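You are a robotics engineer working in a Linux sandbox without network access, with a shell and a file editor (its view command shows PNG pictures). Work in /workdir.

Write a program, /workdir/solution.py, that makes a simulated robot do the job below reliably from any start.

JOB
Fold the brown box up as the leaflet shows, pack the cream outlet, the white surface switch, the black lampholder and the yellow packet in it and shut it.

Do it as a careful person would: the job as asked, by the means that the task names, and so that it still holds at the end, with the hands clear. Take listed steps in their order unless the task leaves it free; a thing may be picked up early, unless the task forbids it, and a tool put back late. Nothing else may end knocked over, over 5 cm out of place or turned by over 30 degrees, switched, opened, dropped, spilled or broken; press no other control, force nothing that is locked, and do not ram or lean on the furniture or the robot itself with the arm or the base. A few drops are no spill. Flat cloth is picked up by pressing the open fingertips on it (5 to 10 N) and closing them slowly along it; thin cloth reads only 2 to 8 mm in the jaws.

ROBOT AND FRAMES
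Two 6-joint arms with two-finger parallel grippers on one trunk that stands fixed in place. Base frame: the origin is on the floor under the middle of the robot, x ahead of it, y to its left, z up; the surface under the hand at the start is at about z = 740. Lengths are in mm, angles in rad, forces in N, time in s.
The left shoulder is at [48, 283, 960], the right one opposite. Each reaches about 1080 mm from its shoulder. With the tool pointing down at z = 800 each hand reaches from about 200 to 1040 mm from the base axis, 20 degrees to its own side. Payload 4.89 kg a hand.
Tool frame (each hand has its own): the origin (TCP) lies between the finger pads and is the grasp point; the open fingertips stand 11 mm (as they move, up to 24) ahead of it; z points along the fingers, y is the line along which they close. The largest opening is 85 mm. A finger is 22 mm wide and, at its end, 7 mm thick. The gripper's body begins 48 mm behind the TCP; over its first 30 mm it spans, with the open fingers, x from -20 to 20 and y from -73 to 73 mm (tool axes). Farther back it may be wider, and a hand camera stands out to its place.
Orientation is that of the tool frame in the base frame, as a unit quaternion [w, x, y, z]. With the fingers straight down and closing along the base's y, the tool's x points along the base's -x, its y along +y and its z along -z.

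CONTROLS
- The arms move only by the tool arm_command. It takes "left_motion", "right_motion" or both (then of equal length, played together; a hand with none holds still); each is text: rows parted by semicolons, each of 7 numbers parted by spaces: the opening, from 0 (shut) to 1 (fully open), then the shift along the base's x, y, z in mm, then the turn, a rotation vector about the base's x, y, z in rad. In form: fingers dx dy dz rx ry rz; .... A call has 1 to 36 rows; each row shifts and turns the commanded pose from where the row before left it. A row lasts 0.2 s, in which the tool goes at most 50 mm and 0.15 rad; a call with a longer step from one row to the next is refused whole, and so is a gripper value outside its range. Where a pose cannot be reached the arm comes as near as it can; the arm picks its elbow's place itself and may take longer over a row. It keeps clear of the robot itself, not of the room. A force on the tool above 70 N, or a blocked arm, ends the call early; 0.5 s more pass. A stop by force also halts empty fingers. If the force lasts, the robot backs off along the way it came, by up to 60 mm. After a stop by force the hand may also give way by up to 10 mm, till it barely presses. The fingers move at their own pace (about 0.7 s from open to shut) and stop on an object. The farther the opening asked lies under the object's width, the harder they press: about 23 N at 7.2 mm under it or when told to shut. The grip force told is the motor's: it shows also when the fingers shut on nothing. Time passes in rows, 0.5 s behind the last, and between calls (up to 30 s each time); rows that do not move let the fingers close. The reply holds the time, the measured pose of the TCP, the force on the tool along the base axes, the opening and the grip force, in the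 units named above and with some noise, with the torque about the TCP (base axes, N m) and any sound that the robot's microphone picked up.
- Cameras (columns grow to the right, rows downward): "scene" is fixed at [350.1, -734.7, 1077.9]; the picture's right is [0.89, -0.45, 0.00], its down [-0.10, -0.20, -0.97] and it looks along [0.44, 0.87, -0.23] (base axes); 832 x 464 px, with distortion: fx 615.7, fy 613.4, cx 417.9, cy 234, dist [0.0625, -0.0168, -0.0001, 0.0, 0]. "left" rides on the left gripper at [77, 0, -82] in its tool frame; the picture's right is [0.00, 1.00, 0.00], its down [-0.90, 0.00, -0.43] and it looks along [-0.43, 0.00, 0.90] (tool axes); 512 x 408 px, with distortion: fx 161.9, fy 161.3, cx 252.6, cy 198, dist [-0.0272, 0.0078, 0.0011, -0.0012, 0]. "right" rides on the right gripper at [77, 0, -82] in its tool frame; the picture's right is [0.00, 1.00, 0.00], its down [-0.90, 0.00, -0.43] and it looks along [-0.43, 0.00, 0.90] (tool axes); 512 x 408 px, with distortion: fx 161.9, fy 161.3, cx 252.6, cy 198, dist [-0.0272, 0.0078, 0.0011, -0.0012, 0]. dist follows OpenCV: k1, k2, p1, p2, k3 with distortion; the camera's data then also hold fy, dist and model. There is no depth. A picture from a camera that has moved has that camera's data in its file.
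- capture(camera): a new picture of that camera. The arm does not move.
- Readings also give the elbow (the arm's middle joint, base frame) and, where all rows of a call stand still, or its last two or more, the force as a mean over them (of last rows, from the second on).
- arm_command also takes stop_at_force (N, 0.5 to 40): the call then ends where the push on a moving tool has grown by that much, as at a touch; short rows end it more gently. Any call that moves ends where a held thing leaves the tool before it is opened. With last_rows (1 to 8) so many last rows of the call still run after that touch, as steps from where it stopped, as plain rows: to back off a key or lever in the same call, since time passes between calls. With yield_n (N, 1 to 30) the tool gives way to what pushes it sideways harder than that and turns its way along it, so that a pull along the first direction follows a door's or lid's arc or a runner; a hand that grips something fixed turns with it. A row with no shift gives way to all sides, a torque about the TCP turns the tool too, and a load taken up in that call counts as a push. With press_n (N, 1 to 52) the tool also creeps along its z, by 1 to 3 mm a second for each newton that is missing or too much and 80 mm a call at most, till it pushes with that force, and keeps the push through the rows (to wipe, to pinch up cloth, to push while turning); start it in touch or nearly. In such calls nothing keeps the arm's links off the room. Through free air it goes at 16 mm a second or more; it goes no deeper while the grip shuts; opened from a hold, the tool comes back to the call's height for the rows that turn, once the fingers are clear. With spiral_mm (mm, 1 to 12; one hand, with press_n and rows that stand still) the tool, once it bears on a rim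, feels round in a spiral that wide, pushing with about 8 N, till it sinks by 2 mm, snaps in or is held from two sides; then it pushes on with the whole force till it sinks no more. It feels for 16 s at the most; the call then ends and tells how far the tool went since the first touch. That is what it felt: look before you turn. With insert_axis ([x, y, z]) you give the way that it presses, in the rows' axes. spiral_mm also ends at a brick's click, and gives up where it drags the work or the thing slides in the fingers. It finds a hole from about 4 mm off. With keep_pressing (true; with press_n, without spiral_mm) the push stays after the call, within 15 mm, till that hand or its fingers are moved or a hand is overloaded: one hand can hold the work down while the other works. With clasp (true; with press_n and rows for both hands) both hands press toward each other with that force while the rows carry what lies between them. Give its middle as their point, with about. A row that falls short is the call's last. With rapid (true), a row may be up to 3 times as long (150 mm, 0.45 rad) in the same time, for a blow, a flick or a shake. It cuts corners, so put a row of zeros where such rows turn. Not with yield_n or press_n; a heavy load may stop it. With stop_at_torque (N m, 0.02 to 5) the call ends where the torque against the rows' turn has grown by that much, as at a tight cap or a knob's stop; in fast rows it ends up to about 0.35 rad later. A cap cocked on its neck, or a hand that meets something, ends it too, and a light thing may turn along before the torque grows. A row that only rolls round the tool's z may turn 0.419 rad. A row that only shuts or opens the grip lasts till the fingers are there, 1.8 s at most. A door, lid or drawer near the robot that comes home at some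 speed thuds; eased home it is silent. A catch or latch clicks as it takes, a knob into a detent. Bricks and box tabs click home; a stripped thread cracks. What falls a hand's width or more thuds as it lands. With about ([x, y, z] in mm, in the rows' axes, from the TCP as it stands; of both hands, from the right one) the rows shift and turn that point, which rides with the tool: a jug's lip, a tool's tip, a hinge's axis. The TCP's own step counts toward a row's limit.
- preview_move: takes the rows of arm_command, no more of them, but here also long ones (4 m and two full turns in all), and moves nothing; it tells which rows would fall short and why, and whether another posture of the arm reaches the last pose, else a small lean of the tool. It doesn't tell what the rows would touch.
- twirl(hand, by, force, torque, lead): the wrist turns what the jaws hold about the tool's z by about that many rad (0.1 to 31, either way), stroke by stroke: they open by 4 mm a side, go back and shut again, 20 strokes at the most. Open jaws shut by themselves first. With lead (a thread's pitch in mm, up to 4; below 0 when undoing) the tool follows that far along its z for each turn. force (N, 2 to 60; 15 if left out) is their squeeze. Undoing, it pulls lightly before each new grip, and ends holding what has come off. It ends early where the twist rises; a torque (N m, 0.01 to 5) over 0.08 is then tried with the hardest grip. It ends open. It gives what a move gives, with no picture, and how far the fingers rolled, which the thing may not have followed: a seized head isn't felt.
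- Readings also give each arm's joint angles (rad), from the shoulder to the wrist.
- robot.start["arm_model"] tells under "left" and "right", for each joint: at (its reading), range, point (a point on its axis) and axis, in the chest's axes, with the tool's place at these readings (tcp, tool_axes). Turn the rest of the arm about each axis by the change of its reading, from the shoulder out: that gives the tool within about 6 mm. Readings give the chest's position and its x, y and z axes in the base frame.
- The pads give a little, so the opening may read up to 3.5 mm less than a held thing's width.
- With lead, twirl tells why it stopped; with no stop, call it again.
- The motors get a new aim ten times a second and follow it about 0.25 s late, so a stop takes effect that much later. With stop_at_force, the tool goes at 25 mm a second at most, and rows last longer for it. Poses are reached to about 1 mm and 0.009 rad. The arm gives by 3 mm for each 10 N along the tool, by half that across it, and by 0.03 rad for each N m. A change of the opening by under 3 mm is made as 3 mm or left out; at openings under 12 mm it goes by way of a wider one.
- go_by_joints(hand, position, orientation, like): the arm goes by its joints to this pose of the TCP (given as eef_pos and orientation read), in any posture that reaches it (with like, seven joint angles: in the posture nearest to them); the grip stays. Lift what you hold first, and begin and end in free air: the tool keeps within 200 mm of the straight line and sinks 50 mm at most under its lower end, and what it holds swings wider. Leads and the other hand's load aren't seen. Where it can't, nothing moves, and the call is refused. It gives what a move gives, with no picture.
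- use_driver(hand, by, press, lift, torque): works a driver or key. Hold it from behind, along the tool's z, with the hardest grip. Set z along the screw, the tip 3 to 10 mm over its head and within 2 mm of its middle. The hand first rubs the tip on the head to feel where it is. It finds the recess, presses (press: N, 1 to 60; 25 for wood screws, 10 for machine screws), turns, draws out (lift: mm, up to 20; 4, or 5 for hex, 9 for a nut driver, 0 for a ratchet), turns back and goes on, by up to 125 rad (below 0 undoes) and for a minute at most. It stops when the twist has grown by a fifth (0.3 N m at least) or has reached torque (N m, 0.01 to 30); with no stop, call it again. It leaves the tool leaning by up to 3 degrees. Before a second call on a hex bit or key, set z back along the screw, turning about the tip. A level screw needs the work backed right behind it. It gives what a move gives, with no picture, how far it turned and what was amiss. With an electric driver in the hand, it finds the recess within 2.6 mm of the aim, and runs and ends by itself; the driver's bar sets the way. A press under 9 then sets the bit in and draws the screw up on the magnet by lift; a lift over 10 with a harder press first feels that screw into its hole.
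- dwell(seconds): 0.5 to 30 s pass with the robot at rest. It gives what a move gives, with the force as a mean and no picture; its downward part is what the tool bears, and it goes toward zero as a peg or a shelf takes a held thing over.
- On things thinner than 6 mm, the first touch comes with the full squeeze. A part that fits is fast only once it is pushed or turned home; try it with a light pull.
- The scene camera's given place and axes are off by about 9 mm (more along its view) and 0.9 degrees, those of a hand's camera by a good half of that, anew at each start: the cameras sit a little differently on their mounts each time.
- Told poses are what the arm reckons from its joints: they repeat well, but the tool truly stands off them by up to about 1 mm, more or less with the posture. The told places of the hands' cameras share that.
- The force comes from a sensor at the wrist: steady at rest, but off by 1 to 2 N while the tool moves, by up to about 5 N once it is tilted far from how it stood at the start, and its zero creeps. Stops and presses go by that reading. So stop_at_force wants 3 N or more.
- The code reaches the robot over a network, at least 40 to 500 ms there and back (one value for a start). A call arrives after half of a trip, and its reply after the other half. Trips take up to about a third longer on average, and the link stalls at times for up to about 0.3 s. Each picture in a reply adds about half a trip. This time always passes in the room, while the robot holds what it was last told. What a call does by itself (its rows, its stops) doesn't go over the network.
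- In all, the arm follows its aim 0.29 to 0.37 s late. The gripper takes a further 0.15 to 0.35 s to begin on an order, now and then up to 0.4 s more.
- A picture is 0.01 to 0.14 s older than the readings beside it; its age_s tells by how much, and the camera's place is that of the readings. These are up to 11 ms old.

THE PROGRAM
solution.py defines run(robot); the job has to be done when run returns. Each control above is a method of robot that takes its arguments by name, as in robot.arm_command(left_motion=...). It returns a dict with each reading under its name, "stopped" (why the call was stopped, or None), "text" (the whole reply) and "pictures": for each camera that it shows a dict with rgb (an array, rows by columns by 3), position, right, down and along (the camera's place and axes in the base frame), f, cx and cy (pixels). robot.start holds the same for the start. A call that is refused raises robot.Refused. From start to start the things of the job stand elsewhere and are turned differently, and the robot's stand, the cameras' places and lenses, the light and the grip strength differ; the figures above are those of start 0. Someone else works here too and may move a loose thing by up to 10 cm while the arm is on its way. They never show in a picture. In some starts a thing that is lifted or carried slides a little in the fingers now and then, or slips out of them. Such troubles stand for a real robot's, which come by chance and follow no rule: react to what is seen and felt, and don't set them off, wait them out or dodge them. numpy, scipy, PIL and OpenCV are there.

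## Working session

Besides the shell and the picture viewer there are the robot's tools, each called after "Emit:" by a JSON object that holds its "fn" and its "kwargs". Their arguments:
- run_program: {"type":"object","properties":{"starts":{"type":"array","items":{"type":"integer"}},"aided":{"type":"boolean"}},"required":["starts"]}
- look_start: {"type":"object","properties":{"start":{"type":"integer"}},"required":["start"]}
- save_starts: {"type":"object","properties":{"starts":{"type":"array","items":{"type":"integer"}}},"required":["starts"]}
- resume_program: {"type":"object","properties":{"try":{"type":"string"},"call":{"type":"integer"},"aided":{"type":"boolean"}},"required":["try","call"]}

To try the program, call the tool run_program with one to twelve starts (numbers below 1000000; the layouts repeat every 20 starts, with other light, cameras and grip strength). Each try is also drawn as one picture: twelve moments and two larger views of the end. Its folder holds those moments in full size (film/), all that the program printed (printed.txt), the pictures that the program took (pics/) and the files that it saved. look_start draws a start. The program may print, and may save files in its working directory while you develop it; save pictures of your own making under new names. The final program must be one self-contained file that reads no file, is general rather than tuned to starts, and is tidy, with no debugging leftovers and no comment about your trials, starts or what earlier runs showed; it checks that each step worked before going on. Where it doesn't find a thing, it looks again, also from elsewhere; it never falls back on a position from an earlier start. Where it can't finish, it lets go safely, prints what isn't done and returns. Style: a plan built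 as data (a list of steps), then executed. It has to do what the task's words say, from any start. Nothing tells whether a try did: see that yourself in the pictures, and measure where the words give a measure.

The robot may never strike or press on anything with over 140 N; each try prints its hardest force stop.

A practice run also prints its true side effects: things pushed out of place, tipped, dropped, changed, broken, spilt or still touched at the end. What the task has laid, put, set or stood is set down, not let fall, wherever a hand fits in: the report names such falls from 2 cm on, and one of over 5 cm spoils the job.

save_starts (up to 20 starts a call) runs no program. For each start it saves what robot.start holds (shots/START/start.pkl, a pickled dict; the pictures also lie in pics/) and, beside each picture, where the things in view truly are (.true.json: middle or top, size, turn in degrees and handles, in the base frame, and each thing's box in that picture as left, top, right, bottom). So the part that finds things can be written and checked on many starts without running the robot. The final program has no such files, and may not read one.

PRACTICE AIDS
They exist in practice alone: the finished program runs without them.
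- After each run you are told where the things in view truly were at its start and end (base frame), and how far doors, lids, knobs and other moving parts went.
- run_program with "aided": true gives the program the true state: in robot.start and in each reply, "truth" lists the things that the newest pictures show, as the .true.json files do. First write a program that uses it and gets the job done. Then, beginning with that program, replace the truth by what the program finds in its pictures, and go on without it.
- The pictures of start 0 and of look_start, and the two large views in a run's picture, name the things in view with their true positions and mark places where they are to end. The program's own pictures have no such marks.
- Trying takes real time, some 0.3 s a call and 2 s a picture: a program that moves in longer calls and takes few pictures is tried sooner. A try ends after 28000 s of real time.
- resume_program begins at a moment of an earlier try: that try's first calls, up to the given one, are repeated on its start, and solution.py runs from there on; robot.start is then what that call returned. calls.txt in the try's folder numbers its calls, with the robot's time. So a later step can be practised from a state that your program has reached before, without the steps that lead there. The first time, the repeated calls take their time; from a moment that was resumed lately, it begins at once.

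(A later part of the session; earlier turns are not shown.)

```bash
cd /workdir; cat src/e_room.py src/f_steps.py
```

```text
# ------------------------------------------------------------------------------------ making room

class Room:
    """What stands round the box. All that the views do not show as bare table counts as tall, and
    so does all behind it; only the board with its things is low."""

    CELL, CORNER, SHAPE = 4, np.array([100, -500]), (280, 350)

    def __init__(self, views, box, board):
        cells = grid(*map(np.arange, self.SHAPE)) * self.CELL + self.CORNER
        free = np.zeros(len(cells), bool)
        for view in views:
            blank = cv2.dilate(view.silhouette(box), np.ones((5, 5), np.uint8))
            bare = cv2.blur(np.float32(view.table | (blank > 0)), (3, 3))
            slant = np.linalg.norm(cells - view.eye[:2], axis=1) / (view.eye[2] - TABLE)
            free |= np.all([view.read(bare, view.project(at_height(cells, TABLE + z))) > 0.6
                            for z in (0, np.clip(70 * (slant - 0.25), 0, 70))], 0)
        free = cv2.morphologyEx(np.uint8(free).reshape(self.SHAPE), cv2.MORPH_CLOSE, np.ones((3, 3))) > 0
        middle = int((box["y"] - self.CORNER[1]) / self.CELL)
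        first = np.argmax(free[:, middle - 50:middle + 50].mean(1) > 0.7)
        self.edge = self.CORNER[0] + first * self.CELL - 25
        free[:first + 3] = True
        beyond = np.max(abs(lay(cells - board[:2], (0, 0, -board[2]))) - BOARD, 1).reshape(self.SHAPE)
        tall = np.maximum.accumulate(~free & (beyond > 14), 0)
        self.gaps = {name: (distance_transform_edt(~taken) - distance_transform_edt(taken)) * self.CELL
                     for name, taken in (("tall", tall), ("any", tall | (beyond < 0)))}

    def gap(self, kind, points, places):
        cells = (lay(points, places) - self.CORNER) / self.CELL
        gaps = map_coordinates(self.gaps[kind], cells.reshape(-1, 2).T, order=1, mode="nearest")
        return gaps.reshape(cells.shape[:-1])

    def card_margin(self, box, places):
        """By how much the box, at each of the places, is clear of things and of the table's edge."""
        rim, places = rim_points(box), places[..., None, :]
        clear = self.gap("any", rim[:, :2], places) - np.where(rim[:, 2] > TABLE + 65, 45, 6)
        corners = lay(PANELS["bottom"].outline, places)[..., 0]
        return np.minimum(clear.min(-1), corners.min(-1) - self.edge - 6)

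    def hand_margin(self, hand, pose, places):
        """By how much the hand, at a pose in the box frame, is clear of things and within its reach."""
        def point(*offset):
            return pose[:3] + tool_axes(pose) @ offset

        margins = [self.gap("tall", point(77, 0, -106)[:2], places) - 35]
        for s in (1, -1):
            finger = point(0, s * (pose.width / 2 + 3), 0)
            margins.append(self.gap("tall", point(0, s * 30, -90)[:2], places) - 42)
            margins.append(self.gap("any" if finger[2] < 50 else "tall", finger[:2], places) - 17)
        if pose.z <= 0:
            margins.append(abs(lay(pose[:2], places)[..., 0] - self.edge) - 22)
        wrist = point(0, 0, -WRIST)
        xy = lay(wrist[:2], places)
        away = {name: np.linalg.norm(xy - base, axis=-1) for name, base in ARM_BASE.items()}
        spare = wrist_reach(wrist[2]) + (35 if pose.z < TRAVEL else 90) - away[hand]
        return np.min([*margins, away["left"] - 290, away["right"] - 290, xy[..., 0] - 210, spare], 0)

    def step_margin(self, step, box, places):
        worker, holder, pin = step.hand, OTHER[step.hand], step.hold[0]
        margins = [self.hand_margin(hand, pose, places) for hand, poses in ((worker, step.work), (holder, step.hold))
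                   for pose in [*poses, *lookouts(hand, *step.look)]]
        margins += [arms_margin({worker: pose, holder: pin}, places) for pose in [step.work[0], *step.near]]
        margins.append(arms_margin({worker: lookouts(worker, *step.look)[0], holder: pin._replace(z=TRAVEL)}, places))
        margins += [self.step_margin(later, box, places) for later in step.then]
        return np.min([*margins, self.card_margin(box, places), 3 * (32 - abs(places[..., 2]))], 0)

    def station(self, steps, box):
        """Where to lay the box so that as many of the next steps as can be have room.
        Returns that place and the steps that it serves."""
        places = grid(self.edge + np.arange(90, 340, 8), box["y"] + np.arange(-160, 161, 8),
                      np.arange(-25, 26, 5))
        margins = np.minimum.accumulate([self.step_margin(step, shape, places)
                                         for step, shape in zip(steps, shapes_before(steps, box))], 0)
        served = np.maximum(np.sum(margins > 8, 0), 1)
        spare = np.minimum(margins[served - 1, np.arange(len(places))], 25)
        best = np.argmax(15 * served + np.where(spare > 8, 2, 20) * (spare - 8) - effort(place_of(box), places) / 12)
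        return places[best], steps[:served[best]]

    def next_place(self, box, goal):
        """Where to slide the box next, on a short way to the goal along which it meets nothing."""
        start = place_of(box)
        vias = start + grid(np.arange(-120, 121, 30), np.arange(-180, 181, 30),
                            np.linspace(0, goal[2] - start[2], 5))
        vias = np.vstack([goal, vias[effort(start, vias) > 25]])
        share = np.linspace(0, 1, 9)[:, None, None]
        margins = self.card_margin(box, np.vstack([start + share * (vias - start), vias + share * (goal - vias)]))
        clear = np.minimum(margins.min(0), min(margins[0, 0] - 2, margins[-1, 0] - 2, 15))
        via = vias[np.argmax(20 * clear - effort(start, vias) - effort(vias, goal))]
        return start + (via - start) * min(1, 170 / max(effort(start, via), 1))


def arm_line(hand, pose, places):
    """The corners of an arm's middle line, from its shoulder to its flange, with the box at each of the places."""
    cap, wrist, flange = (at_height(lay(point[:2], places), point[2])
                          for point in pose[:3] - np.outer([WRIST + 20, WRIST, WRIST - 100], tool_axes(pose)[:, 2]))
    shoulder = at_height(ARM_BASE[hand], SHOULDER)
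    x, y, _ = np.moveaxis(wrist - shoulder, -1, 0)
    bearing = np.arctan2(y, x) - SIDE[hand] * np.arctan2(np.hypot(x, y), 130)
    inward = np.stack([np.cos(bearing), np.sin(bearing), 0 * bearing], -1)
    back = SIDE[hand] * np.cross(flange - wrist, inward)
    back /= np.linalg.norm(back, axis=-1, keepdims=True)
    out = wrist + 100 * back - 127 * inward - shoulder
    slack = np.maximum(408 ** 2 / np.sum(out ** 2, -1, keepdims=True) - 0.25, 0)
    elbow = shoulder + 0.53 * out + SIDE[hand] * np.cross(inward, out) * np.sqrt(slack)
    return np.array([shoulder + 138 * inward, elbow + 138 * inward, elbow, shoulder + out,
                     wrist + 120 * back, wrist, cap, flange])


def arms_margin(poses, places):
    """By how much each arm's wrist is clear of the other arm's links, with the hands at these poses."""
    lines, margins = [arm_line(hand, pose, places) for hand, pose in poses.items()], []
    for line, other in (lines, lines[::-1]):
        wrist = np.concatenate([np.linspace(other[-4], other[-3], 4), other[-2:]])
        for start, link, radius in zip(line, np.diff(line, axis=0), (50, 55, 40, 40, 40, 40, 40)):
            points = wrist - start
            share = np.sum(points * link, -1, keepdims=True) / np.sum(link ** 2, -1, keepdims=True)
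            margins.append(np.linalg.norm(points - np.clip(share, 0, 1) * link, axis=-1).min(0) - radius - 48)
    return np.min(margins, 0)


def effort(start, goal):
    return np.linalg.norm((goal - start)[..., :2], axis=-1) + 3 * abs(goal - start)[..., 2]


def lookouts(hand, x, y):
    """Where a hand waits and looks from, above its own side of the box, and where it takes a second look."""
    return Pose(x, y * SIDE[hand], TRAVEL), Pose(x - 65, (y - 40) * SIDE[hand], TRAVEL)


def folded(box, step):
    return box | {name: fold.angle for name, fold in step.folds.items()} | step.sets


def shapes_before(steps, box):
    for step in steps:
        yield box
        box = folded(box, step)


# -------------------------------------------------------------------------------------- the steps

FINGER = 11.0


def outward(hand):
    """The roll at which a hand's jaws close along x and its camera points away from the other hand."""
    return -90 * SIDE[hand]


def steps_between(start, end, size):
    return np.linspace(start, end, int(abs(end - start) / size) + 2)


class Crease:
    """Poses of shut fingers across a hinge: out is from the hinge to the side of the fingers."""

    def __init__(self, job, step, name, length):
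        self.arms, self.hand, self.pose, self.length = job.arms, step.hand, step.work[0], length
        self.out = PANELS[name].out
        self.foot = self.pose[:2] - self.out * ((self.pose[:2] - PANELS[name].hinge) @ self.out)
        self.edge, self.z = length, 0

    def __call__(self, out, z):
        x, y = self.foot + self.out * (out + FINGER)
        return self.pose._replace(x=x, y=y, z=z)

    def now(self):
        pose = self.arms.at(self.hand)
        return (pose[:2] - self.foot) @ self.out - FINGER, pose.z

    def catch(self, out, up, bite):
        """Sets the fingers down beside an edge that rests at out, up, and feels for it.
        Near the table they go slowly, for they chatter on it."""
        arms, hand = self.arms, self.hand
        beside, z = out + 4 + up / 5, max(up - 10, -5)
        arms.go(hand, self(beside, z + 70))
        if arms.touch(hand, self(beside, z + 14), 8, 5):
            raise Failed("something lies beside the edge")
        arms.push(hand, self(beside, max(z, 3.5)), step=3)
        arms.push(hand, self(beside, z), step=1, still=2)
        self.z = self.now()[1]
        arms.push(hand, self(beside, self.z), self(out - bite, self.z), step=1 + up / 10, still=4)
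        self.edge = self.now()[0]

    def rim(self, angle):
        return self.length * np.array([cos(angle), sin(angle)])

    def arc(self, start, end):
        return [self.rim(a) - self.rim(start) for a in steps_between(start, end, 5)]

    def along(self, way, bite):
        return [self(self.edge - bite + out, self.z + up) for out, up in way]

    def drag(self, way, bite, still=4):
        """Takes the edge along by friction, through points (out, up) from where it rests. The fingers
        aim bite mm into the card, and the arm's give makes the force. Returns whether it is still there."""
        poses = self.along(way, bite)
        self.arms.push(self.hand, poses[0], step=1.5, still=2)
        self.arms.push(self.hand, *poses[1:], step=5, still=still)
        return self.arms.force(self.hand)[:2] @ self.out > 3

    def loosen(self, way, bite, rest):
        """Only the very fingertips get hold of a flat edge. This raises it a little and eases it
        back to the height rest, where it stays and can be held firmly."""
        outs, ups = np.transpose(way)
        for depth in (bite, 1.3 * bite, 1.5 * bite):
            held = self.drag(way, depth, still=10)
            back = [self.along([(np.interp(up, ups, outs), up)], share * depth)[0]
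                    for up, share in zip(np.linspace(ups[-1], rest, 5), (1, 0.7, 0.45, 0.2, 0))]
            self.arms.push(self.hand, *back, *self.along([(0, rest), (0, 3)], -3), step=4)
            if held:
                self.z += 0.5
                self.arms.push(self.hand, *self.along([(0, 0)], -3), step=1)
                return
            self.catch(self.length, 0, bite)
        raise Failed("the edge does not come up")

    def bend(self, start, end, radius):
        """Follows a standing panel from one angle to another."""
        way = []
        for a in steps_between(start, end, 10):
            if a <= 90:
                out, z = self.length * cos(a), min(self.length * sin(a) - 10, radius * sin(a) + 1)
            else:
                out, z = radius * cos(a), radius * sin(a) + CARD / 2 * (1 - cos(a))
            way.append(self(out + CARD / 2 * sin(a), max(z, 1)))
        self.arms.push(self.hand, *way, step=20)


def fold_over(job, step):
    """Bends one panel past its mark, holds it till the crease has set and lets it back gently."""
    (name, fold), = step.folds.items()
    length = np.max((PANELS[name].outline - PANELS[name].hinge) @ PANELS[name].out)
    crease, now = Crease(job, step, name, length), job.box.get(name, 0)
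    job.pin(step)
    if now < 30:
        crease.catch(*crease.rim(now), 5)
        if now < 12:
            crease.loosen(crease.arc(0, 21), 7.5, 9)
        crease.drag(crease.arc(max(now, 6), 50), 5.5)
        now, peak = 50, fold.peak
    else:
        job.arms.go(step.hand, crease(length * cos(now) + 15, 65), crease(length * cos(now) + 15, 25), step=20)
        peak = min(fold.peak + (fold.angle - now) / 0.6, fold.peak + 12)
    crease.bend(now, peak, length * 0.73)
    job.arms.wait(12)
    crease.bend(peak, min(55, fold.angle - 20), length * 0.73)


def turn_in_ears(job, step):
    """Sweeps each ear of a side inward and pinches it against the side, then straightens the side."""
    arms, hand, s = job.arms, step.hand, SIDE[step.hand]
    job.pin(step, 25)
    for end in (-1, 1):
        def jaws(x, y, z=9, width=50, lean=0):
            return Pose(end * x, s * y, z, 0, 0, s * lean, width)

        arms.go(hand, jaws(135, 137, 70, 22, 12))
        if arms.touch(hand, jaws(135, 137, 11, 22, 12), 8, 5):
            raise Failed("something lies beside the ear")
        arms.push(hand, jaws(135, 130, 11, 22, 12), jaws(135, 128, 11, 50, 12), still=2)
        arms.push(hand, *[jaws(x, y, 11, lean=12) for x, y in [(135, 122), (129, 100), (116, 85)]],
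                  jaws(100, 84.5), jaws(56, 84.5), step=6, swing=3)
        arms.push(hand, jaws(56, 84.5, width=18), still=14)
        arms.push(hand, jaws(56, 84.5), still=4)
        arms.push(hand, jaws(75, 84.5, 90), step=6)
    clear = Pose(0, s * 125, 35, outward(hand))
    arms.go(hand, clear._replace(z=90), clear)
    arms.push(hand, clear._replace(y=s * 101), still=2)
    arms.push(hand, clear)


def straddle(hand, y, x, z, tilt, width):
    """Open jaws across a wall that runs along y, with the tip of the pad on the -x side at x, z."""
    return Pose(x + width / 2 * cos(tilt), y, z + width / 2 * sin(tilt), outward(hand), -tilt, 0, width)


def raise_front_wall(job, step):
    """Lifts the front wall by the edge of its inner wall, on a way that curls the inner wall over.
    If that stands already but the wall lags behind, the fingers push lower down, where they cannot slip off."""
    arms, hand = job.arms, step.hand
    wall, top = (job.box.get(name, 0) for name in step.folds)
    out, up = 49.3 * cos(wall) + 53.3 * cos(wall + top), 49.3 * sin(wall) + 53.3 * sin(wall + top)
    curl = [(102, 8.5), (99, 23), (93, 35), (84, 42), (72, 47), (57, 54), (37, 63), (15, 68), (-7, 69), (-28, 65)]
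    crease = Crease(job, step, "front wall", 102.6)
    job.pin(step)
    if up > 60 and top > wall:
        arms.go(hand, crease(out + 20, 100), crease(out + 20, 38), step=20)
< truncated lines 291-314 >
...125, 48, 30), jaws(-100, 46, 30), step=5, swing=3)
    roll = [(32, 30, 54), (25, 27, 54), (22, 24, 51), (17, 20, 46), (17, 16, 43), (17, 12, 39), (18, 6, 33)]
    pinch = [(20, 0, 26), (7, 0, 29), (7, 0, 24), (7, 0, 18), (7, 0, 12), (7, 0, 6)]
    for z, tilt, width in roll + pinch:
        arms.push(hand, jaws(-86 if tilt else -84, z, tilt, width), step=5, swing=3, still=2)
        if arms.reading[hand + "_grip_width"] > width + 9:
            raise Failed("the inner wall jams in the jaws")
    arms.push(hand, jaws(-90, 7, 0, 22), still=3)
    top = Pose(-78, 30, 52, outward(hand), width=0)
    arms.go(hand, jaws(-90, 115, 0, 22), top._replace(z=115), step=25)
    arms.press(hand, top, 30)


def along_lid(wall, lid, length):
    """Out from the back wall's hinge and up, of the point that lies length into the lid."""
    return np.array([cos([wall, wall + lid]), sin([wall, wall + lid])]) @ (49.2, length)


def raise_back_wall(job, step):
    """Lifts the lid a little by the edge of its flap, hooks a leaning finger under its wing and
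    swings it up until the back wall stands."""
    arms, hand = job.arms, step.hand

    def hook(wall, lid, y):
        out, up = along_lid(wall, lid, 118)
        return Pose(88.5 + out, y, max(up - 20 + (min(y, 129) - 129) / 0.58, 8), outward(hand), 0, 30)

    job.pin(step)
    wall, lid = (job.box.get(name, 0) for name in ("back wall", "lid"))
    edge = along_lid(wall, lid, 194.1)
    if edge[1] < 42:
        crease = Crease(job, step, "back wall", 243.3)
        crease.catch(*edge, 3.5)
        way = [along_lid(*shape, 194.1) - edge for shape in [(3, 4), (6, 10), (7, 16), (7, 22), (7, 29)]]
        crease.loosen([(0, 0)] + [point for point in way if point[1] > 0], 3.5, 52 - edge[1])
        arms.go(hand, crease(250, 110))
        wall, lid = 0, 15
    clear = hook(wall, lid, 152)
    arms.go(hand, clear._replace(z=clear.z + 90), clear._replace(z=clear.z + 10))
    arms.push(hand, clear, step=4)
    arms.touch(hand, hook(wall, lid, 129), 4, 4)
    way = [hook(a, np.interp(a, [wall, wall + 10], [lid, 24]), np.interp(a, [wall + 5, wall + 40], [129, 121]))
           for a in steps_between(wall, 86, 5)]
    arms.push(hand, *way, step=12)
    arms.wait(2)
    arms.push(hand, *[hook(a, 14, 121) for a in steps_between(86, 30, 5)], step=12)
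    arms.go(hand, hook(30, 14, 160), Pose(40, 185, TRAVEL, outward(hand)))


def lay_lid_down(job, step):
    """Presses the lid back on to the table, where its flap and wings can be creased."""
    arms, hand = job.arms, step.hand
    crease = Crease(job, step, "back wall", 100)
    job.pin(step)
    way = [crease(100 * cos(a) - 2 * FINGER, 100 * sin(a) + CARD) for a in steps_between(72, 2, 8)]
    arms.go(hand, way[0])
    arms.push(hand, *way, step=12)
    arms.push(hand, way[-1]._replace(z=CARD - 5), step=1)
    arms.wait(12)
    arms.push(hand, arms.at(hand, z=50), step=5)


def raise_lid(job, step):
    """Takes the lid by its left wing and stands it up until the back wall's crease has set."""
    arms, hand = job.arms, step.hand

    def on_wing(a, width, back=0):
        out, up = 130 + back * sin(20), 16 + back * cos(20)
        return Pose(81.5 + out * cos(a) - up * sin(a), 87.5 if width == 0 else 92,
                    CARD / 2 + out * sin(a) + up * cos(a), 0, 20 - a, 0, width)

    job.pin(step)
    now = job.box["back wall"] + 0.6 * job.box["lid"]
    arms.go(hand, on_wing(now, 44, 50))
    if arms.touch(hand, on_wing(now, 44), 8, 5):
        raise Failed("the fingers land on the wing")
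    arms.push(hand, on_wing(now, 0), still=5)
    arms.push(hand, *[on_wing(a, 0) for a in steps_between(now, 90, 5)], step=20, swing=3.5)
    arms.wait(10)
    arms.push(hand, *[on_wing(a, 0) for a in steps_between(90, 56, 5)], step=20, swing=3.5)
    arms.push(hand, on_wing(56, 44), still=5)
    arms.go(hand, on_wing(56, 44, 60), Pose(40, 130, 200))


def take(arms, hand, item, grasp):
    """Grips a thing by its sides or, if the fingers have no room there, by its ends.
    Returns the thing's size between the jaws."""
    crosswise = grasp.roll - np.copysign(90, grasp.roll + arms.place[2])
    for roll, size, play in ((grasp.roll, item.width, 16), (grasp.roll, item.width, 6), (crosswise, item.length, 9)):
        pose = grasp._replace(roll=roll, width=min(size + play, OPEN))
        arms.go(hand, arms.at(hand, z=HOVER), pose._replace(z=HOVER))
        arms.touch(hand, pose, 6, 5)
        if arms.at(hand).z < pose.z + 6:
            if abs(arms.grip(hand, size - item.squeeze) - size) < 6:
                return size
            arms.grip(hand, pose.width)
            raise Failed(f"the {item.name} is not in the jaws")
    raise Failed(f"the fingers have no room round the {item.name}")


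def set_down(arms, hand, item, size):
    """Lowers a held thing until it stands, a little farther on if it meets a wall or its neighbour."""
    x = arms.at(hand).x
    for shift in (0, 8, -8):
        arms.push(hand, arms.at(hand, x=x + shift, z=arms.at(hand).z + abs(shift)), still=1)
        arms.sync(hand)
        if not arms.touch(hand, arms.at(hand, z=item.grasp + 13), 5, 5):
            arms.touch(hand, arms.at(hand, z=item.grasp - 4), 3)
        if arms.at(hand).z < item.grasp + 18:
            break
    arms.grip(hand, size + 8)


def carry(job, hand, item, size, goal):
    """Takes a held thing over the box's side, clear of the lid, and sets it down. Returns False if it is lost."""
    arms, lost = job.arms, False
    above = goal._replace(z=item.grasp + 70, width=size - item.squeeze)
    try:
        lost = (arms.push(hand, arms.at(hand, z=above.z), step=15, carrying=True)
                or arms.push(hand, above._replace(x=20, y=-110), above, step=25, still=1, carrying=True)
                or job.follow_box() and arms.push(hand, above, step=25, still=1, carrying=True))
    finally:
        if lost:
            print(f"the {item.name} has slipped out of the jaws")
        else:
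            set_down(arms, hand, item, size)
    return not lost


def lay_flat(job, hand, item):
    """Looks for a thing that has tumbled on its way to the box, takes it back and tips it over there."""
    arms, home, standing = job.arms, job.homes.get(item.name), on_its_side(item)

    def beside_home(out, z=HOVER):
        return arms.from_base(shifted(Pose(out, 0, z), (home.x, home.y, wrap(home.roll + 90, 180))))

    grasp = None
    if home and item.length > item.width:
        grasp = job.reach_for(hand, standing, np.linspace(arms.place[:2], home[:2], 5), 100)
    if not grasp:
        raise Failed(f"the {item.name} is not to be seen")
    off_wall = np.copysign(5, grasp.y - PANELS["right side"].hinge[1])
    size = take(arms, hand, standing, grasp._replace(y=grasp.y + off_wall))
    goal = beside_home(15) if size == standing.width else beside_home(15)._replace(roll=arms.from_base(home).roll)
    carry(job, hand, standing, size, goal)
    top = BOARD_TOP + item.width
    arms.go(hand, arms.at(hand, z=HOVER), beside_home(66))
    if not arms.touch(hand, beside_home(66, top - 10), 5, 5):
        arms.push(hand, beside_home(40, top - 10), beside_home(5, top + 6), step=2, stop_at_force=12)


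def pack(job, step):
    """Takes a thing from where it lies and sets it down in its slot. Held by its ends it does not
    go in there, so it is first put where it can be taken by its sides."""
    arms, hand, item = job.arms, step.hand, step.item
    arms.go(OTHER[hand], step.hold[0])
    arms.go(hand, Pose(0, -190, TRAVEL, width=OPEN))
    round_board = job.board[:2] + [(30, 0), (30, 110), (-70, 60), (-70, -60), (30, -110)]
    for _ in range(4):
        grasp = job.reach_for(hand, item, [*round_board, arms.place[:2]], 260)
        if not grasp:
            lay_flat(job, hand, item)
            continue
        job.homes.setdefault(item.name, shifted(grasp, arms.place))
        size, goal = take(arms, hand, item, grasp), Pose(*item.slot, 0)
        if size > item.width and item is ITEMS[-1]:
            goal = arms.from_base(Pose(*job.board[:2], 0))
        elif size > item.width:
            goal = goal._replace(x=4, roll=np.copysign(90, arms.at(hand).roll))
        if carry(job, hand, item, size, goal) and size == item.width:
            return


def behind_lid(hand, angle, lid, width, inset, tilt):
    """Open jaws whose far pad lies on the outside of the lid, inset from the flap's crease.
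    angle is the lid's slope, of which at least lid is in the lid's own crease."""
    wall, out = min(90, angle - lid), 152.9 - inset
    x = 81.5 + 49.2 * cos(wall) + out * cos(angle) + CARD / 2 * sin(angle)
    z = CARD / 2 + 49.2 * sin(wall) + out * sin(angle) - CARD / 2 * cos(angle)
    return straddle(hand, 35, x - width * cos(tilt), z - width * sin(tilt), tilt, width)


def shut(job, step):
    """Pushes the lid over, squeezes its flap in behind the front wall and presses the lid home.
    The other hand first holds the front wall down and then backs the box up from behind."""
    arms, hand, other = job.arms, step.hand, OTHER[step.hand]
    lid = job.box["lid"]
    slope = job.box["back wall"] + lid

    def on_lid(angle, width=76, tilt=-15):
        return behind_lid(hand, angle, lid, width, np.interp(angle, [90, 128], [12, 35]), tilt)

    def press_on(poses, force):
        if arms.push(hand, *poses, step=3, swing=3, stop_at_force=force):
            raise Failed("the lid catches on the box")

    pin, backstop, behind = step.hold
    over = rim_points(job.box)[:, 2].max() - TABLE + 30
    arms.go(hand, arms.at(hand, z=over))
    job.pin(step, 20)
    clear = behind_lid(hand, slope - 10, lid, 76, 0, -15)
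    arms.go(hand, clear._replace(z=over), clear, step=20)
    try:
        arms.push(hand, *map(on_lid, steps_between(slope - 5, 125, 5)), step=10)
        press_on(map(on_lid, (128, 131, 134, 137)), 8)
        for width in (68, 60, 53):
            arms.push(hand, on_lid(137, width), still=2)
        arms.go(other, pin._replace(x=pin.x - 15, z=pin.z + 15), pin._replace(x=-110, y=-170, z=110, width=40),
                behind, behind._replace(y=-100, z=70), backstop._replace(x=behind.x))
        arms.push(other, backstop, step=5)
        tuck = [(141, 52, -9), (145, 49, -2), (149, 46, 6), (153, 43, 14), (156, 42, 18)]
        home = [(-67, 62, 25), (-68, 58, 20), (-76, 57, 10)]
        press_on([on_lid(*shape) for shape in tuck] + [straddle(hand, 35, *point, 42) for point in home], 12)
        arms.push(hand, *[straddle(hand, 35, -76, z, 0, 42) for z in (54, 50)], step=3, swing=3, stop_at_force=10)
        arms.wait(10)
    finally:
        if arms.at(other).x > 0:
            arms.go(other, backstop._replace(x=behind.x), step=3)
            arms.go(other, behind._replace(y=-100, z=70), behind)
        arms.push(hand, arms.at(hand, z=arms.at(hand).z + 25), step=3)
        arms.go(hand, arms.at(hand, z=250), step=15)


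# --------------------------------------------------------------------------------------- the plan

# work and hold: the outermost poses of the working hand and of the other; hold[0] pins the box.
# look: the place from which the result is inspected. folds: the hinge angles that are then measured.
# sets: those that follow from them. near: where the working hand comes nearest to the pinning arm.
# then: later steps that need room at the same place.
Step = namedtuple("Step", "name action hand work hold look folds sets near then item", defaults=({}, {}, (), (), None))
Fold = namedtuple("Fold", "angle least most peak", defaults=(-20, 180, None))


def pin_at(hand, x, y, width=60, roll=None):
    return [Pose(x, y, CARD, outward(hand) if roll is None else roll, width=width)]


def side_step(hand):
    s = SIDE[hand]
    return Step(f"raise the {hand} side", fold_over, hand, [Pose(0, s * 160, 0, outward(hand))],
                pin_at(OTHER[hand], 0, -s * 55), (60, 120), {f"{hand} side": Fold(81, 70, 100, 136)},
                near=[Pose(0, s * 78, 27)])


def ears_step(hand):
    s = SIDE[hand]
    return Step(f"turn in the {hand} ears", turn_in_ears, hand,
                [Pose(x, s * 135, 11, 0, 0, s * 12, 40) for x in (-135, 135)],
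                pin_at(OTHER[hand], 0, -s * 55), (60, 120),
                {f"{hand} front ear": Fold(88, 60), f"{hand} back ear": Fold(88, 60), f"{hand} side": Fold(80, 74)},
                near=[Pose(x, s * 84, 9) for x in (-100, -56, 56, 100)])


def wing_step(hand):
    s = SIDE[hand]
    return Step(f"fold the {hand} wing", fold_over, hand, [Pose(205, s * 148, 0, outward(hand))],
                pin_at(OTHER[hand], 195, -s * 55, 50), (220, 120), {f"{hand} wing": Fold(93, 86, 110, 159)})


FRONT_WALL = Step("raise the front wall", raise_front_wall, "left", [Pose(-199, 18, 0)],
                  pin_at("right", 45, -30, 30, 135), (55, 120), {"front wall": Fold(44, 32), "wall top": Fold(45, 32)},
                  near=[Pose(-59, 18, 65)])

SHUT = Step("shut the lid", shut, "left",
            [behind_lid("left", 40, 13, 76, 0, -15), straddle("left", 35, -67, 62, 25, 42)],
            [Pose(-80, -45, 52, 0, -30, 0, 50), Pose(93.9, 5, 30, 0, 0, -25, 40), Pose(120, -170, 110, 0, 0, -25, 40)],
            (20, 200), {"back wall": Fold(89, 85), "lid": Fold(91, 86)}, {"flap": 88},
            near=[Pose(207, 130, 205, -90, 15)])


def pack_step(item):
    """A box with things in it is not slid again, so packing needs the room for all that follows."""
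    slots = [Pose(*each.slot, 15, width=each.width) for each in ITEMS]
    return Step(f"pack the {item.name}", pack, "right", slots, [Pose(0, 230, TRAVEL)], SHUT.look,
                then=[SHUT], item=item)


PLAN = [
    side_step("right"),
    side_step("left"),
    ears_step("left"),
    ears_step("right"),
    FRONT_WALL,
    Step("roll in the inner wall", roll_in_inner_wall, "left",
         [straddle("left", 30, -190, 58, 10, 42), straddle("left", 30, -125, 48, 30, 42)], FRONT_WALL.hold, (55, 120),
         {"front wall": Fold(90, 84)}, {"wall top": 90, "inner wall": 90, "left side": 89, "right side": 89},
         FRONT_WALL.near),
    Step("raise the back wall", raise_back_wall, "left", [Pose(341, 30, 0), Pose(252, 152, 8, -90, 0, 30)],
         pin_at("right", -40, -15, 40, 0), (40, 150), {"back wall": Fold(32, 22), "lid": Fold(26)}),
    Step("lay the lid down", lay_lid_down, "left", [Pose(102, 55, 98), Pose(170, 55, CARD)],
         pin_at("right", -40, -15, 40, 0), (40, 150), {"back wall": Fold(8, -5, 20), "lid": Fold(10)}),
    Step("fold the flap", fold_over, "left", [Pose(345, 35, 0)], pin_at("right", 165, -45), (240, 120),
         {"flap": Fold(68, 58, 88, 118)}, near=[Pose(282, 35, 28)]),
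    wing_step("left"),
    wing_step("right"),
    Step("stand the lid up", raise_lid, "left", [Pose(230, 92, 60, 0, 20, 0, 44), Pose(65, 88, 131, 0, -70)],
         pin_at("right", 0, -45, 50), (40, 120), {"back wall": Fold(42, 30), "lid": Fold(0)},
         near=[Pose(178, 88, 90, 0, -15), Pose(153, 88, 111, 0, -30)]),
    *map(pack_step, ITEMS),
    SHUT,
]
```

```bash
cd /workdir; cat src/g_job.py
```

```text
# -------------------------------------------------------------------------------- carrying it out

ATTEMPTS = 5


def one_by_one(move, first):
    """Moves one hand, then the other, and the first again in case the other arm was in its way."""
    with suppress(Failed):
        move(first)
    move(OTHER[first])
    move(first)


class Job:
    """Carries out the plan and keeps track of the box."""

    def __init__(self, robot):
        self.robot, self.arms = robot, Arms(robot)
        self.mounts = {hand: np.zeros(len(MOUNT_SPREAD)) for hand in HANDS}
        self.box = self.board = self.room = None
        self.loaded, self.homes = False, {}

    def view(self, hand):
        return View(hand, self.robot.capture(camera=hand)["pictures"][hand], self.mounts[hand])

    def keep(self, box):
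        self.box, self.arms.place = box, place_of(box)

    def survey(self):
        """Finds the blank, calibrates the hand cameras on it and maps what stands round it."""
        arms = self.arms
        arms.travel(**{hand: arms.at(hand, z=HIGH) for hand in HANDS})
        for y in (30, 130, -70):
            views = []
            for x in (720, 470):
                arms.travel(**{hand: Pose(x, y + 200 * s, HIGH, width=OPEN) for hand, s in SIDE.items()})
                views += map(self.view, HANDS)
            place = place_of(search_box(views[::2], {}, grid([600], [200], [0, 90, 180, 270]), 240, 45))
            middle, close = lay((40, 0), place), []
            for hand, s in SIDE.items():
                away = middle - ARM_BASE[hand]
                x, y = ARM_BASE[hand] + away * min(1, 850 / np.linalg.norm(away))
                arms.go(OTHER[hand], Pose(470, middle[1] - s * 350, HIGH, width=OPEN))
                for roll, z in ((0, 240), (-90, 160), (90, 160), (0, 100)):
                    arms.go(hand, Pose(x + 20 * cos(roll), y + 20 * sin(roll), z, roll, width=OPEN))
                    close.append(self.view(hand))
                arms.go(hand, Pose(470, middle[1] + s * 350, HIGH, width=OPEN))
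            if self.calibrate(views + close, place):
                self.board = find_board(views[1::2])[1]
                self.room = Room(views + close, self.box, self.board)
                return
        raise Failed("the blank is not to be seen")

    def calibrate(self, views, place):
        """Fits the blank and the cameras' mounts to the views. Returns whether that worked.
        At a glance the blank looks the same end for end, so both ways round are tried."""
        for start in (place, (*lay((138, 0), place), wrap(place[2] + 180))):
            box, _, count = fit_box(views, dict(zip(PLACE, start)), {"x": 20, "y": 20, "heading": 5},
                                    (14, 9, 4, 2, 2), calibrate=True)
            if count > 1700:
                self.keep(box)
                return True
            for mount in self.mounts.values():
                mount[:] = 0
        return False

    def locate(self, views, box, hinges=()):
        """Measures the place of a box that is thought to be as given, and searches for it if it is
        not there. The named hinges may have any angle and are measured too. None if nothing fits."""
        spread = {name: 15 if name in hinges else 4 for name in box} | {"x": 8, "y": 8, "heading": 3}
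        for lost in (False, True):
            found = box = search_box(views, box, [place_of(box)], 120, 40) if lost else box
            if hinges:
                found = best_angles(views, box, hinges)
                rough = fit_box(views, found, spread, (9, 4))[0]
                found = best_angles(views, box | {name: rough[name] for name in PLACE}, hinges)
            found, error, count = fit_box(views, found, spread)
            if count > 40 and conflict(views, found) < 0.02 and max(error[name] for name in PLACE) < 2:
                return box | {name: found[name] for name in box if name in (*PLACE, *hinges, "back wall", "lid")}
        return None

    def look(self, box, hinges=(), views=()):
        """Measures the box from where the hands are, or else from higher up."""
        arms = self.arms
        for rise in (0, 70, 70):
            if rise:
                views = ()
                arms.travel(**{hand: arms.at(hand, z=arms.at(hand).z + rise) for hand in HANDS})
            found = self.locate([*views, *map(self.view, HANDS)], box, hinges)
            if found:
                return found
        raise Failed("the box is not to be seen")

    def follow_box(self):
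        """Looks whether the box is still in its place. Returns True if it has been moved."""
        box = self.look(self.box)
        moved = effort(place_of(box), self.arms.place) > 8
        if moved:
            self.keep(box)
        return moved

    def slide(self, goal):
        """Slides the box under two fingertips. They can only turn it while it moves, so they stir."""
        arms, start = self.arms, self.arms.place
        arms.go("left", Pose(0, 0, TRAVEL, width=OPEN), Pose(0, 0, 65, width=OPEN))
        arms.touch("left", Pose(0, 0, 12, width=OPEN), 8, 5)
        shift, swing = lay(goal[:2] - start[:2], (0, 0, -start[2])), goal[2] - start[2]
        rounds = np.ceil(max(abs(swing) - np.linalg.norm(shift) / 10, 0) / 5)
        way = []
        for t in np.linspace(0, 1, 2 + 10 * int(rounds)):
            radius = 9 * min(1, 3 * rounds * t, 3 * rounds * (1 - t))
            x, y = 1.08 * t * shift + lay((radius, 0), (0, 0, 360 * rounds * t))
            way.append(Pose(x, y, CARD - 4, 1.08 * t * swing, width=OPEN))
        arms.push("left", way[0], step=3, still=1)
        arms.push("left", *way[1:], step=10, swing=1.2, still=1)
        arms.go("left", arms.at("left", z=TRAVEL))
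        self.keep(self.box | dict(zip(PLACE, goal)))
        arms.go("left", Pose(40, 0, 170, width=OPEN))
        self.keep(self.look(self.box))

    def make_room(self, steps):
        """Slides the box to where the next steps have room, unless the first one has room as it is."""
        arms, room = self.arms, self.room
        if self.loaded or room.step_margin(steps[0], self.box, arms.place) > -1:
            return
        goal, served = room.station(steps, self.box)
        arms.go("right", arms.from_base(Pose(min(goal[0], self.box["x"]), min(goal[1], self.box["y"]) - 280, 230)))
        for _ in range(10):
            self.slide(room.next_place(self.box, goal))
            shapes = shapes_before(served, self.box)
            margin = min(room.step_margin(step, box, arms.place) for step, box in zip(served, shapes))
            if margin > 3 or effort(arms.place, goal) < 6:
                return
        if room.step_margin(steps[0], self.box, arms.place) < -10:
            raise Failed("the box does not slide to where there is room")

    def withdraw(self, hand, lookout):
        """Lifts a hand and takes it, on its own side, to where it sees the box."""
        arms, s = self.arms, SIDE[hand]
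        arms.let_go(hand)
        up = arms.at(hand, z=max(arms.at(hand).z, TRAVEL))
        arms.go(hand, up, up._replace(y=s * max(s * up.y, s * lookout.y)), lookout)

    def pin(self, step, force=35):
        """Pins the box with one hand, brings the working hand above its work and measures the box.
        The working arm reaches out last, for it would meet the other's wrist while that is up."""
        arms, hand, other, pin = self.arms, step.hand, OTHER[step.hand], step.hold[0]
        ready = step.work[0]._replace(z=max(TRAVEL, arms.at(hand).z))
        aside = ready._replace(y=SIDE[hand] * max(130, abs(ready.y)))
        arms.travel(**{hand: aside._replace(x=pin.x), other: pin._replace(y=SIDE[other] * 120, z=TRAVEL)})
        arms.go(other, pin._replace(z=TRAVEL), pin._replace(z=pin.z + 62))
        arms.press(other, pin, force, keep_pressing=True)
        arms.go(hand, aside, ready)
        before, on_lid = arms.place, pin.x > 131
        tipped = {"bottom": self.box.get("back wall", 0), "back wall": 0, "lid": 0} if on_lid else {}
        box = self.locate([self.view(hand) for hand in HANDS], self.box | tipped)
        if not box:
            raise Failed("the box is not to be seen")
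        self.keep(self.box | {name: box[name] for name in PLACE} if on_lid else box)
        if effort(before, arms.place) > 15:
            raise Failed("the box has been moved")

    def reach_for(self, hand, item, places, within):
        """Looks for a thing round each of the places and brings the open hand over it, till it is seen
        to lie where the hand came for. Returns the pose to grasp it in, or None if it is not found."""
        arms = self.arms
        for x, y in places:
            arms.go(hand, arms.at(hand, z=150), arms.from_base(Pose(x, y, 150, width=OPEN)))
            seen = spot_item(self.view(hand), item, (x, y), within)
            for _ in range(4):
                if seen is None or seen.x < self.room.edge:
                    break
                aimed = seen
                arms.go(hand, *[arms.from_base(aimed._replace(z=z, width=OPEN)) for z in (arms.at(hand).z, HOVER)])
                seen = spot_item(self.view(hand), item, aimed[:2], 130)
                if seen and np.hypot(seen.x - aimed.x, seen.y - aimed.y) < 10:
                    return arms.from_base(seen._replace(roll=aimed.roll + wrap(seen.roll - aimed.roll, item.period)))
        return None

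    def is_packed(self, hand, item):
        arms = self.arms
        arms.go(hand, arms.at(hand, z=max(HOVER, arms.at(hand).z)), Pose(*item.slot, HOVER, width=OPEN))
        close = self.view(hand)
        self.follow_box()
        return any(spot_item(view, item, arms.place[:2], 90) for view in (close, self.view(hand)))

    def inspect(self, step):
        """Looks at the box and tells whether the step has had its effect."""
        if step.item:
            return self.is_packed(step.hand, step.item)
        one_by_one(lambda hand: self.withdraw(hand, lookouts(hand, *step.look)[0]), step.hand)
        views = [self.view(hand) for hand in HANDS]
        self.arms.travel(**{hand: lookouts(hand, *step.look)[1] for hand in HANDS})
        seen = self.look(folded(self.box, step), step.folds, views)
        done = all(fold.least <= seen[name] <= fold.most for name, fold in step.folds.items())
        self.keep(seen | step.sets if done else self.box | {name: seen[name] for name in (*PLACE, *step.folds)})
        return done

    def perform(self, steps):
        """Does the first of the steps, again if need be, until it is seen to be done."""
        step = steps[0]
        for _ in range(ATTEMPTS):
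            self.make_room(steps)
            self.loaded |= step.item is not None
            try:
                step.action(self, step)
            except Failed as trouble:
                print(f"{step.name}: {trouble}")
            if self.inspect(step):
                return
        raise Failed(f"{ATTEMPTS} attempts to {step.name} have failed")

    def lift_clear(self, hand):
        self.arms.let_go(hand)
        self.arms.go(hand, self.arms.at(hand, z=250))


def run(robot):
    job, steps = Job(robot), list(PLAN)
    try:
        job.survey()
        while steps:
            job.perform(steps)
            print("done:", steps.pop(0).name)
    except (Failed, robot.Refused) as trouble:
        print(f"stopped: {trouble}\nnot done: " + ", ".join(step.name for step in steps))
    try:
        one_by_one(job.lift_clear, "left")
    except (Failed, robot.Refused) as trouble:
        print(f"the hands are not clear: {trouble}")
```

```bash
cd /workdir; dev/build.sh; diff solution.py my/solution_v095.py && echo same; sed -n 148,180p src/f_steps.py; cat dev/hook.py; cat dev/mkstate.py; cat dev/armaudit.py
```

```text
same
    crease = Crease(job, step, "front wall", 102.6)
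    job.pin(step)
    if up > 60 and top > wall:
        arms.go(hand, crease(out + 20, 100), crease(out + 20, 38), step=20)
        arms.push(hand, *[crease(57 * cos(a), 57 * sin(a)) for a in steps_between(45, 98, 10)], step=5)
    else:
        crease.catch(out, up, 4)
        if up < 6:
            crease.loosen([(0, 0), (-0.4, 8.5), (-1.8, 17)], 4, 4)
        crease.drag([(0, 0)] + [(x - out, z - crease.z) for x, z in curl if x < out - 0.5 and z > crease.z], 5)
    arms.wait(10)
    arms.push(hand, crease(0, 80), crease(38, 95), crease(68, 100), step=15)


def roll_in_inner_wall(job, step):
    """One finger stands the front wall up while the other rolls the inner wall over the ears. The
    jaws then pinch both walls together, and a push from above clicks the tabs in."""
    arms, hand = job.arms, step.hand

    def jaws(x, z, tilt, width=42):
        return straddle(hand, 30, x, z, tilt, width)

    if job.inspect(FRONT_WALL):
        job.pin(step)
    else:
        raise_front_wall(job, FRONT_WALL)
    arms.go(hand, jaws(-190, 110, 10), jaws(-190, 58, 10))
    arms.push(hand, jaws(-170, 52, 20), jaws(-125, 48, 30), jaws(-100, 46, 30), step=5, swing=3)
    roll = [(32, 30, 54), (25, 27, 54), (22, 24, 51), (17, 20, 46), (17, 16, 43), (17, 12, 39), (18, 6, 33)]
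    pinch = [(20, 0, 26), (7, 0, 29), (7, 0, 24), (7, 0, 18), (7, 0, 12), (7, 0, 6)]
    for z, tilt, width in roll + pinch:
        arms.push(hand, jaws(-86 if tilt else -84, z, tilt, width), step=5, swing=3, still=2)
        if arms.reading[hand + "_grip_width"] > width + 9:


# ======================= development only =======================
import pickle, time
np.set_printoptions(precision=1, suppress=True, linewidth=200)
SH={'front wall':'F','wall top':'T','inner wall':'I','left side':'Ls','right side':'Rs','left front ear':'Lf','right front ear':'Rf','left back ear':'Lb','right back ear':'Rb','back wall':'B','lid':'lid','left wing':'Lw','right wing':'Rw','flap':'fl','bottom':'tip'}
TN={k:'brown box '+k.replace(' wing',' lid wing').replace('flap','lid flap') for k in SH}
class Spy:
    def __init__(s,r): s.r=r; s.start=r.start; s.Refused=r.Refused; s.n=DEV.get('call',0); s.T={}; s.fresh={}; s.log=open('trace.txt','w'); s.job=None; s.la={}; s.note(r.start); s.t=0
    def note(s,r):
        s.fresh={t['name']:t for t in r.get('truth',[])}; s.T.update(s.fresh)
    def angles(s): return {k:s.fresh[n]['now'] for k,n in TN.items() if 'now' in s.fresh.get(n,{})}
    def place(s):
        T=s.fresh
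        if 'brown box' not in T: return None
        t=T['brown box']; a=t['yaw']+90; A=[a]; C=[]
        for n,k in (('front wall',1),('back wall',-1)):
            if 'brown box '+n in T: x=T['brown box '+n]['axis']; A.append(a+wrap(np.degrees(np.arctan2(-k*x[0],k*x[1]))-a))
        a=np.mean([x for x in A if abs(x-a)<2])
        if 'brown box back wall' in T and t['tilt']>1: return np.array([*(np.array(T['brown box back wall']['pivot'][:2])-lay((81.5,0),(0,0,a))),wrap(a)])
        C=[t['centre'][:2]]+[np.array(T['brown box '+n]['pivot'][:2])-lay(p,(0,0,a)) for n,p in {'front wall':(-81.7,0),'back wall':(81.5,0),'left side':(0,91.4),'right side':(0,-91.4)}.items() if 'brown box '+n in T]
        return np.array([*np.mean(C,0),wrap(a)])
    def say(s,*a): print(*a); print(*a,file=s.log,flush=True)
    def quiet(s,*a): print(*a,file=s.log,flush=True)
    def __getattr__(s,name):
        def call(**kw):
            r=getattr(s.r,name)(**kw); s.n+=1; s.note(r)
            if name!='capture':
                s.t=r['time_s']; A=s.job.arms; old=A.reading; A.reading=r; o=f"{s.n} {s.t:.0f}s "+' '.join(k for k in kw if 'motion' not in k)
                for h in HANDS:
                    if h+'_motion' in kw or name=='dwell':
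                        p=A.at(h); f=np.array(r[h+'_ft_force'],float); f[:2]=lay(f[:2],(0,0,-A.place[2]))
                        o+=f" {h[0]}({p.x:.0f},{p.y:.0f},{p.z:.1f} r{p.roll:.0f} l{p.lean_x:.0f},{p.lean_y:.0f} w{r[h+'_grip_width']:.0f}) f{np.round(f).astype(int).tolist()}".replace(', ',',')
                    elif np.linalg.norm(r[h+'_ft_force'])>5: o+=f" [{h[0]}{np.linalg.norm(r[h+'_ft_force']):.0f}]"
                A.reading=old
                o+=' '+' '.join(f'{SH[k]}{v:.0f}' for k,v in s.angles().items() if abs(v)>1.5 and abs(v-s.la.get(k,0))>1.5); s.la={**s.la,**{k:v for k,v in s.angles().items() if abs(v-s.la.get(k,0))>1.5}}
                print(o,'STOP' if r['stopped'] else '',file=s.log,flush=True)
                for l in r['text'].split('\n'):
                    if not l.startswith(('stops so','time_s','left_','right_','chest','left joints','right joints','stopped')): (s.quiet if 'click' in l else s.say)(f'  {s.n}>',l[:190])
            return r
        return call
LOOKS=[]
_locate=Job.locate
def locate(self,views,box,hinges=()):
    S=self.robot; rec=dict(n=S.n,views=[(v.hand,v.picture,v.mount.copy()) for v in views],box=dict(box),hinges=list(hinges),place=S.place(),angles=S.angles()); LOOKS.append(rec)
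    pickle.dump(rec,open(f'look{S.n:04d}.pkl','wb')); t=time.time()
    b=_locate(self,views,box,hinges); p=S.place(); A=S.angles()
    if b is None: S.say(f'  {S.n} locate none'); return b
    o=f"  {S.n} at {place_of(b)} moved {place_of(b)-place_of(box)}"+(f" err {place_of(b)-p}" if p is not None else '')+' '+' '.join(f"{SH[k]}{b[k]:.0f}"+(f"/{A[k]:.0f}" if k in A else '') for k in b if k in SH and (k in hinges or abs(b[k]-A.get(k,b[k]))>5))+f' c{conflict(views,b):.3f} {time.time()-t:.0f}s'
    print(o,file=S.log,flush=True)
    return b
Job.locate=locate
def _note(self,tag):
    S=self.robot; S.capture(camera='scene'); print('  note',tag,' '.join(f'{SH[k]}{v:.0f}' for k,v in S.angles().items() if k in ('back wall','lid','flap')),file=S.log,flush=True)
Job.note=_note
_spot=spot_item
def spot_item(view,item,near,within):
    S=SPY[0]; r=_spot(view,item,near,within); t=S.T.get(item.name)
    pickle.dump(dict(view=(view.hand,view.picture,view.mount.copy()),item=item.name,near=np.array(near),within=within,truth={i.name:S.T.get(i.name) for i in ITEMS}),open(f'spot{S.n:04d}_{len(SPY)}.pkl','wb')); SPY.append(0)
    o=f'  {S.n} spot {item.name[:5]} '+('none' if r is None else f'{np.array(r[:4])}')
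    if r and t: o+=f" err {np.array([r.x-t['centre'][0],r.y-t['centre'][1],wrap(r.roll-t['yaw']-90,item.period)])}"
    print(o,file=S.log,flush=True); return r
SPY=[]
_perform=Job.perform
def perform(self,steps):
    S=self.robot; i=len(PLAN)-len(steps); self.arms.wait(0.5)
    pickle.dump({k:(v.__dict__ if k=='room' else v) for k,v in self.__dict__.items() if k not in('robot','arms','homes')}|{'aim':{h:tuple(p) for h,p in self.arms.aim.items()}},open(f'state{i}.pkl','wb'))
    S.quiet(f"[{i}] call {S.n} {S.t:.0f}s margin {self.room.step_margin(steps[0],self.box,self.arms.place):.0f}")
    if i>=DEV.get('until',99): raise Failed('dev end')
    _perform(self,steps)
Job.perform=perform
_survey=Job.survey
def survey(self):
    self.robot.job=self
    if 'state' in DEV:
        d=pickle.load(open(DEV['state'],'rb')); room=Room.__new__(Room); room.__dict__.update(d.pop('room')); aim=d.pop('aim')
        self.__dict__.update(d,room=room); self.arms.aim={h:Pose(*p) for h,p in aim.items()}; self.keep(self.box); self.arms.sync(*HANDS)
        if self.robot.start.get('truth') is not None: self.robot.capture(camera='scene')
    else:
        _survey(self); p=self.robot.place(); print('survey',self.arms.place,'err',None if p is None else self.arms.place-p,'edge',self.room.edge,'board',self.board)
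Job.survey=survey
import builtins
def print(*a,**k):
    if 'file' in k: return builtins.print(*a,**k)
    if SPY and (':' in str(a[0]) or 'slipped' in str(a[0])): builtins.print('##',*a,file=SPY[0].log,flush=True)
    if not str(a[0]).startswith(('done:','stopped: dev')) or 'shut the lid' in a: builtins.print(*a)
_run=run
def run(robot):
    global PLAN
    FULL=PLAN
    class Part(list):
        def __iter__(s): return iter(FULL[DEV.get('first',0):])
    PLAN=Part(FULL); SPY.append(Spy(robot)); _run(SPY[0])

if DEV.get('drop'):
    _move=Arms.move; DROPPED=set(); RNG=[]
    def move(self,paths,step,swing=7.5,still=0,carrying=False,**o):
        if carrying and step==25 and paths['right'][0].width not in DROPPED and paths['right'][0].width in [i.width-i.squeeze for i in ITEMS if i.period>1 or DEV['drop']>50]:
            if not RNG: RNG.append(np.random.default_rng(DEV['drop']))
            goal=paths['right'][0]; DROPPED.add(goal.width)
            way=[p[0] for p in self.fill_in(paths,[[self.in_base('right',goal)]],step,swing)]
            y0=RNG[0].uniform(-115,-75); k=int(np.argmin([abs(self.from_base(p).y-y0) for p in way]))
            way=way[:k]+[p._replace(width=p.width+22) for p in (way[k:]+way[-1:]*4)[:4]]
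            while way:
                part,way=way[:36],way[36:]
                self.reading=self.robot.arm_command(right_motion=';'.join(self.row('right',p) for p in part))
            self.sync('right'); S=self.robot; S.capture(camera='right')
            it=[i for i in ITEMS if goal.width+i.squeeze in (i.width,i.length)][0]; t=S.fresh.get(it.name)
            S.say('drop',it.name[:6],round(y0),t and (np.round(self.from_base(Pose(*t['centre']))[:3]),t['tilt']))
            return True
        return _move(self,paths,step,swing,still,carrying,**o)
    Arms.move=move
    _perform2=Job.perform
    def perform2(self,steps):
        try: _perform2(self,steps)
        except Failed as e:
            if not steps[0].item: raise
            self.robot.say('GAVE UP',steps[0].name)
    Job.perform=perform2
    _print=print
    def print(*a,**k):
        if 'file' in k or 'slipped' not in str(a[0]): _print(*a,**k)

if DEV.get('cross'):
    _take=take; CROSSED=set(); _touch=Arms.touch
    def take(arms,hand,item,grasp):
        if item.name in CROSSED: return _take(arms,hand,item,grasp)
        CROSSED.add(item.name); n=[0]
        def touch(self,*a,**k):
            n[0]+=1
            return True if n[0]<3 else _touch(self,*a,**k)
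        Arms.touch=touch
        try: return _take(arms,hand,item,grasp)
        finally: Arms.touch=_touch

if DEV.get('catch'):
    _push=Arms.push; CATCH=[(8,3),(12,3),(12,6)][DEV['catch']-1:DEV['catch']]
    def push(self,hand,*poses,**o):
        if CATCH and o.get('swing')==3 and o.get('stop_at_force')==CATCH[0][0]:
            _push(self,hand,*poses[:CATCH.pop(0)[1]],**o); return True
        return _push(self,hand,*poses,**o)
    Arms.push=push
# mkstate.py runs/DIR STEP... : job state pickles for a try that ran without the hook
import sys
argv=sys.argv; __name__='x'
exec(open('/workdir/dev/sur.py').read())
d=argv[1]; V,M=load(d)
job=Job.__new__(Job); job.mounts=M; job.arms=type('A',(),{})()
place=place_of(search_box(V[:4:2],{},grid([600],[200],[0,90,180,270]),240,45))
assert job.calibrate(V,place)
board=find_board(V[1:4:2])[1]; room=Room(V,job.box,board)
for s in map(int,argv[2:]):
    box=list(shapes_before(PLAN,job.box))[s]
    pickle.dump(dict(mounts=M,box=box,board=board,room=room.__dict__,loaded=s>12,aim={h:(0,0,0,0,0,0,0) for h in HANDS}),open(f'{d}/state{s}.pkl','wb'))
print(job.box,M)
# dense box-frame paths of every step (mock robot) against the capsule model, over box places
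__name__='x'
exec(open('/workdir/dev/armarm.py').read())
ROWS=[]
class Mock(Arms):
    def __init__(s): s.place=np.zeros(3); s.aim={'left':Pose(-5,80,130),'right':Pose(-5,-80,130)}; s.reading={h+'_grip_width':0 for h in HANDS}
    def measured(s,h): return s.aim[h]
    def in_base(s,h,p): return p
    def force(s,h): return np.array([*(5*np.sign(s.aim[h][:2])),0])
    def wait(s,t): pass
    def move(s,paths,step,swing=7.5,still=0,carrying=False,**o):
        for poses in s.fill_in(paths,[list(p) for p in zip(*paths.values())],25,7.5):
            s.aim.update(zip(paths,poses)); ROWS.append((s.aim['left'],s.aim['right']))
        return False
    def press(s,h,p,f,**o): s.push(h,p)
job=Job.__new__(Job); job.arms=Mock(); job.view=lambda h:None; job.locate=lambda v,b,h=():b; job.box=dict(x=0,y=0,heading=0); job.homes={}; job.board=np.array([60,-300,0.])
def reach(hand,item,*a): job.arms.go(hand,Pose(60,-260,150,width=85)); return Pose(60,-260,24)
job.reach_for=reach; spot_item=lambda *a:1; take=lambda a,h,i,g:(a.go(h,g),i.width)[1]
PATHS=[]
for st in PLAN:
    ROWS.clear(); st.action(job,st); job.inspect(st); PATHS.append(list(ROWS))
BOXES=list(shapes_before(PLAN,dict(x=0,y=0,heading=0)))
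def worst(i,place):
    return min(((*gap(l,r,place),k) for k,(l,r) in enumerate(PATHS[i])),key=lambda g:g[0])
class Open(Room):
    def __init__(s): s.edge=0
    def gap(s,kind,points,places): return np.full(lay(points,places).shape[:-1],999.)
```

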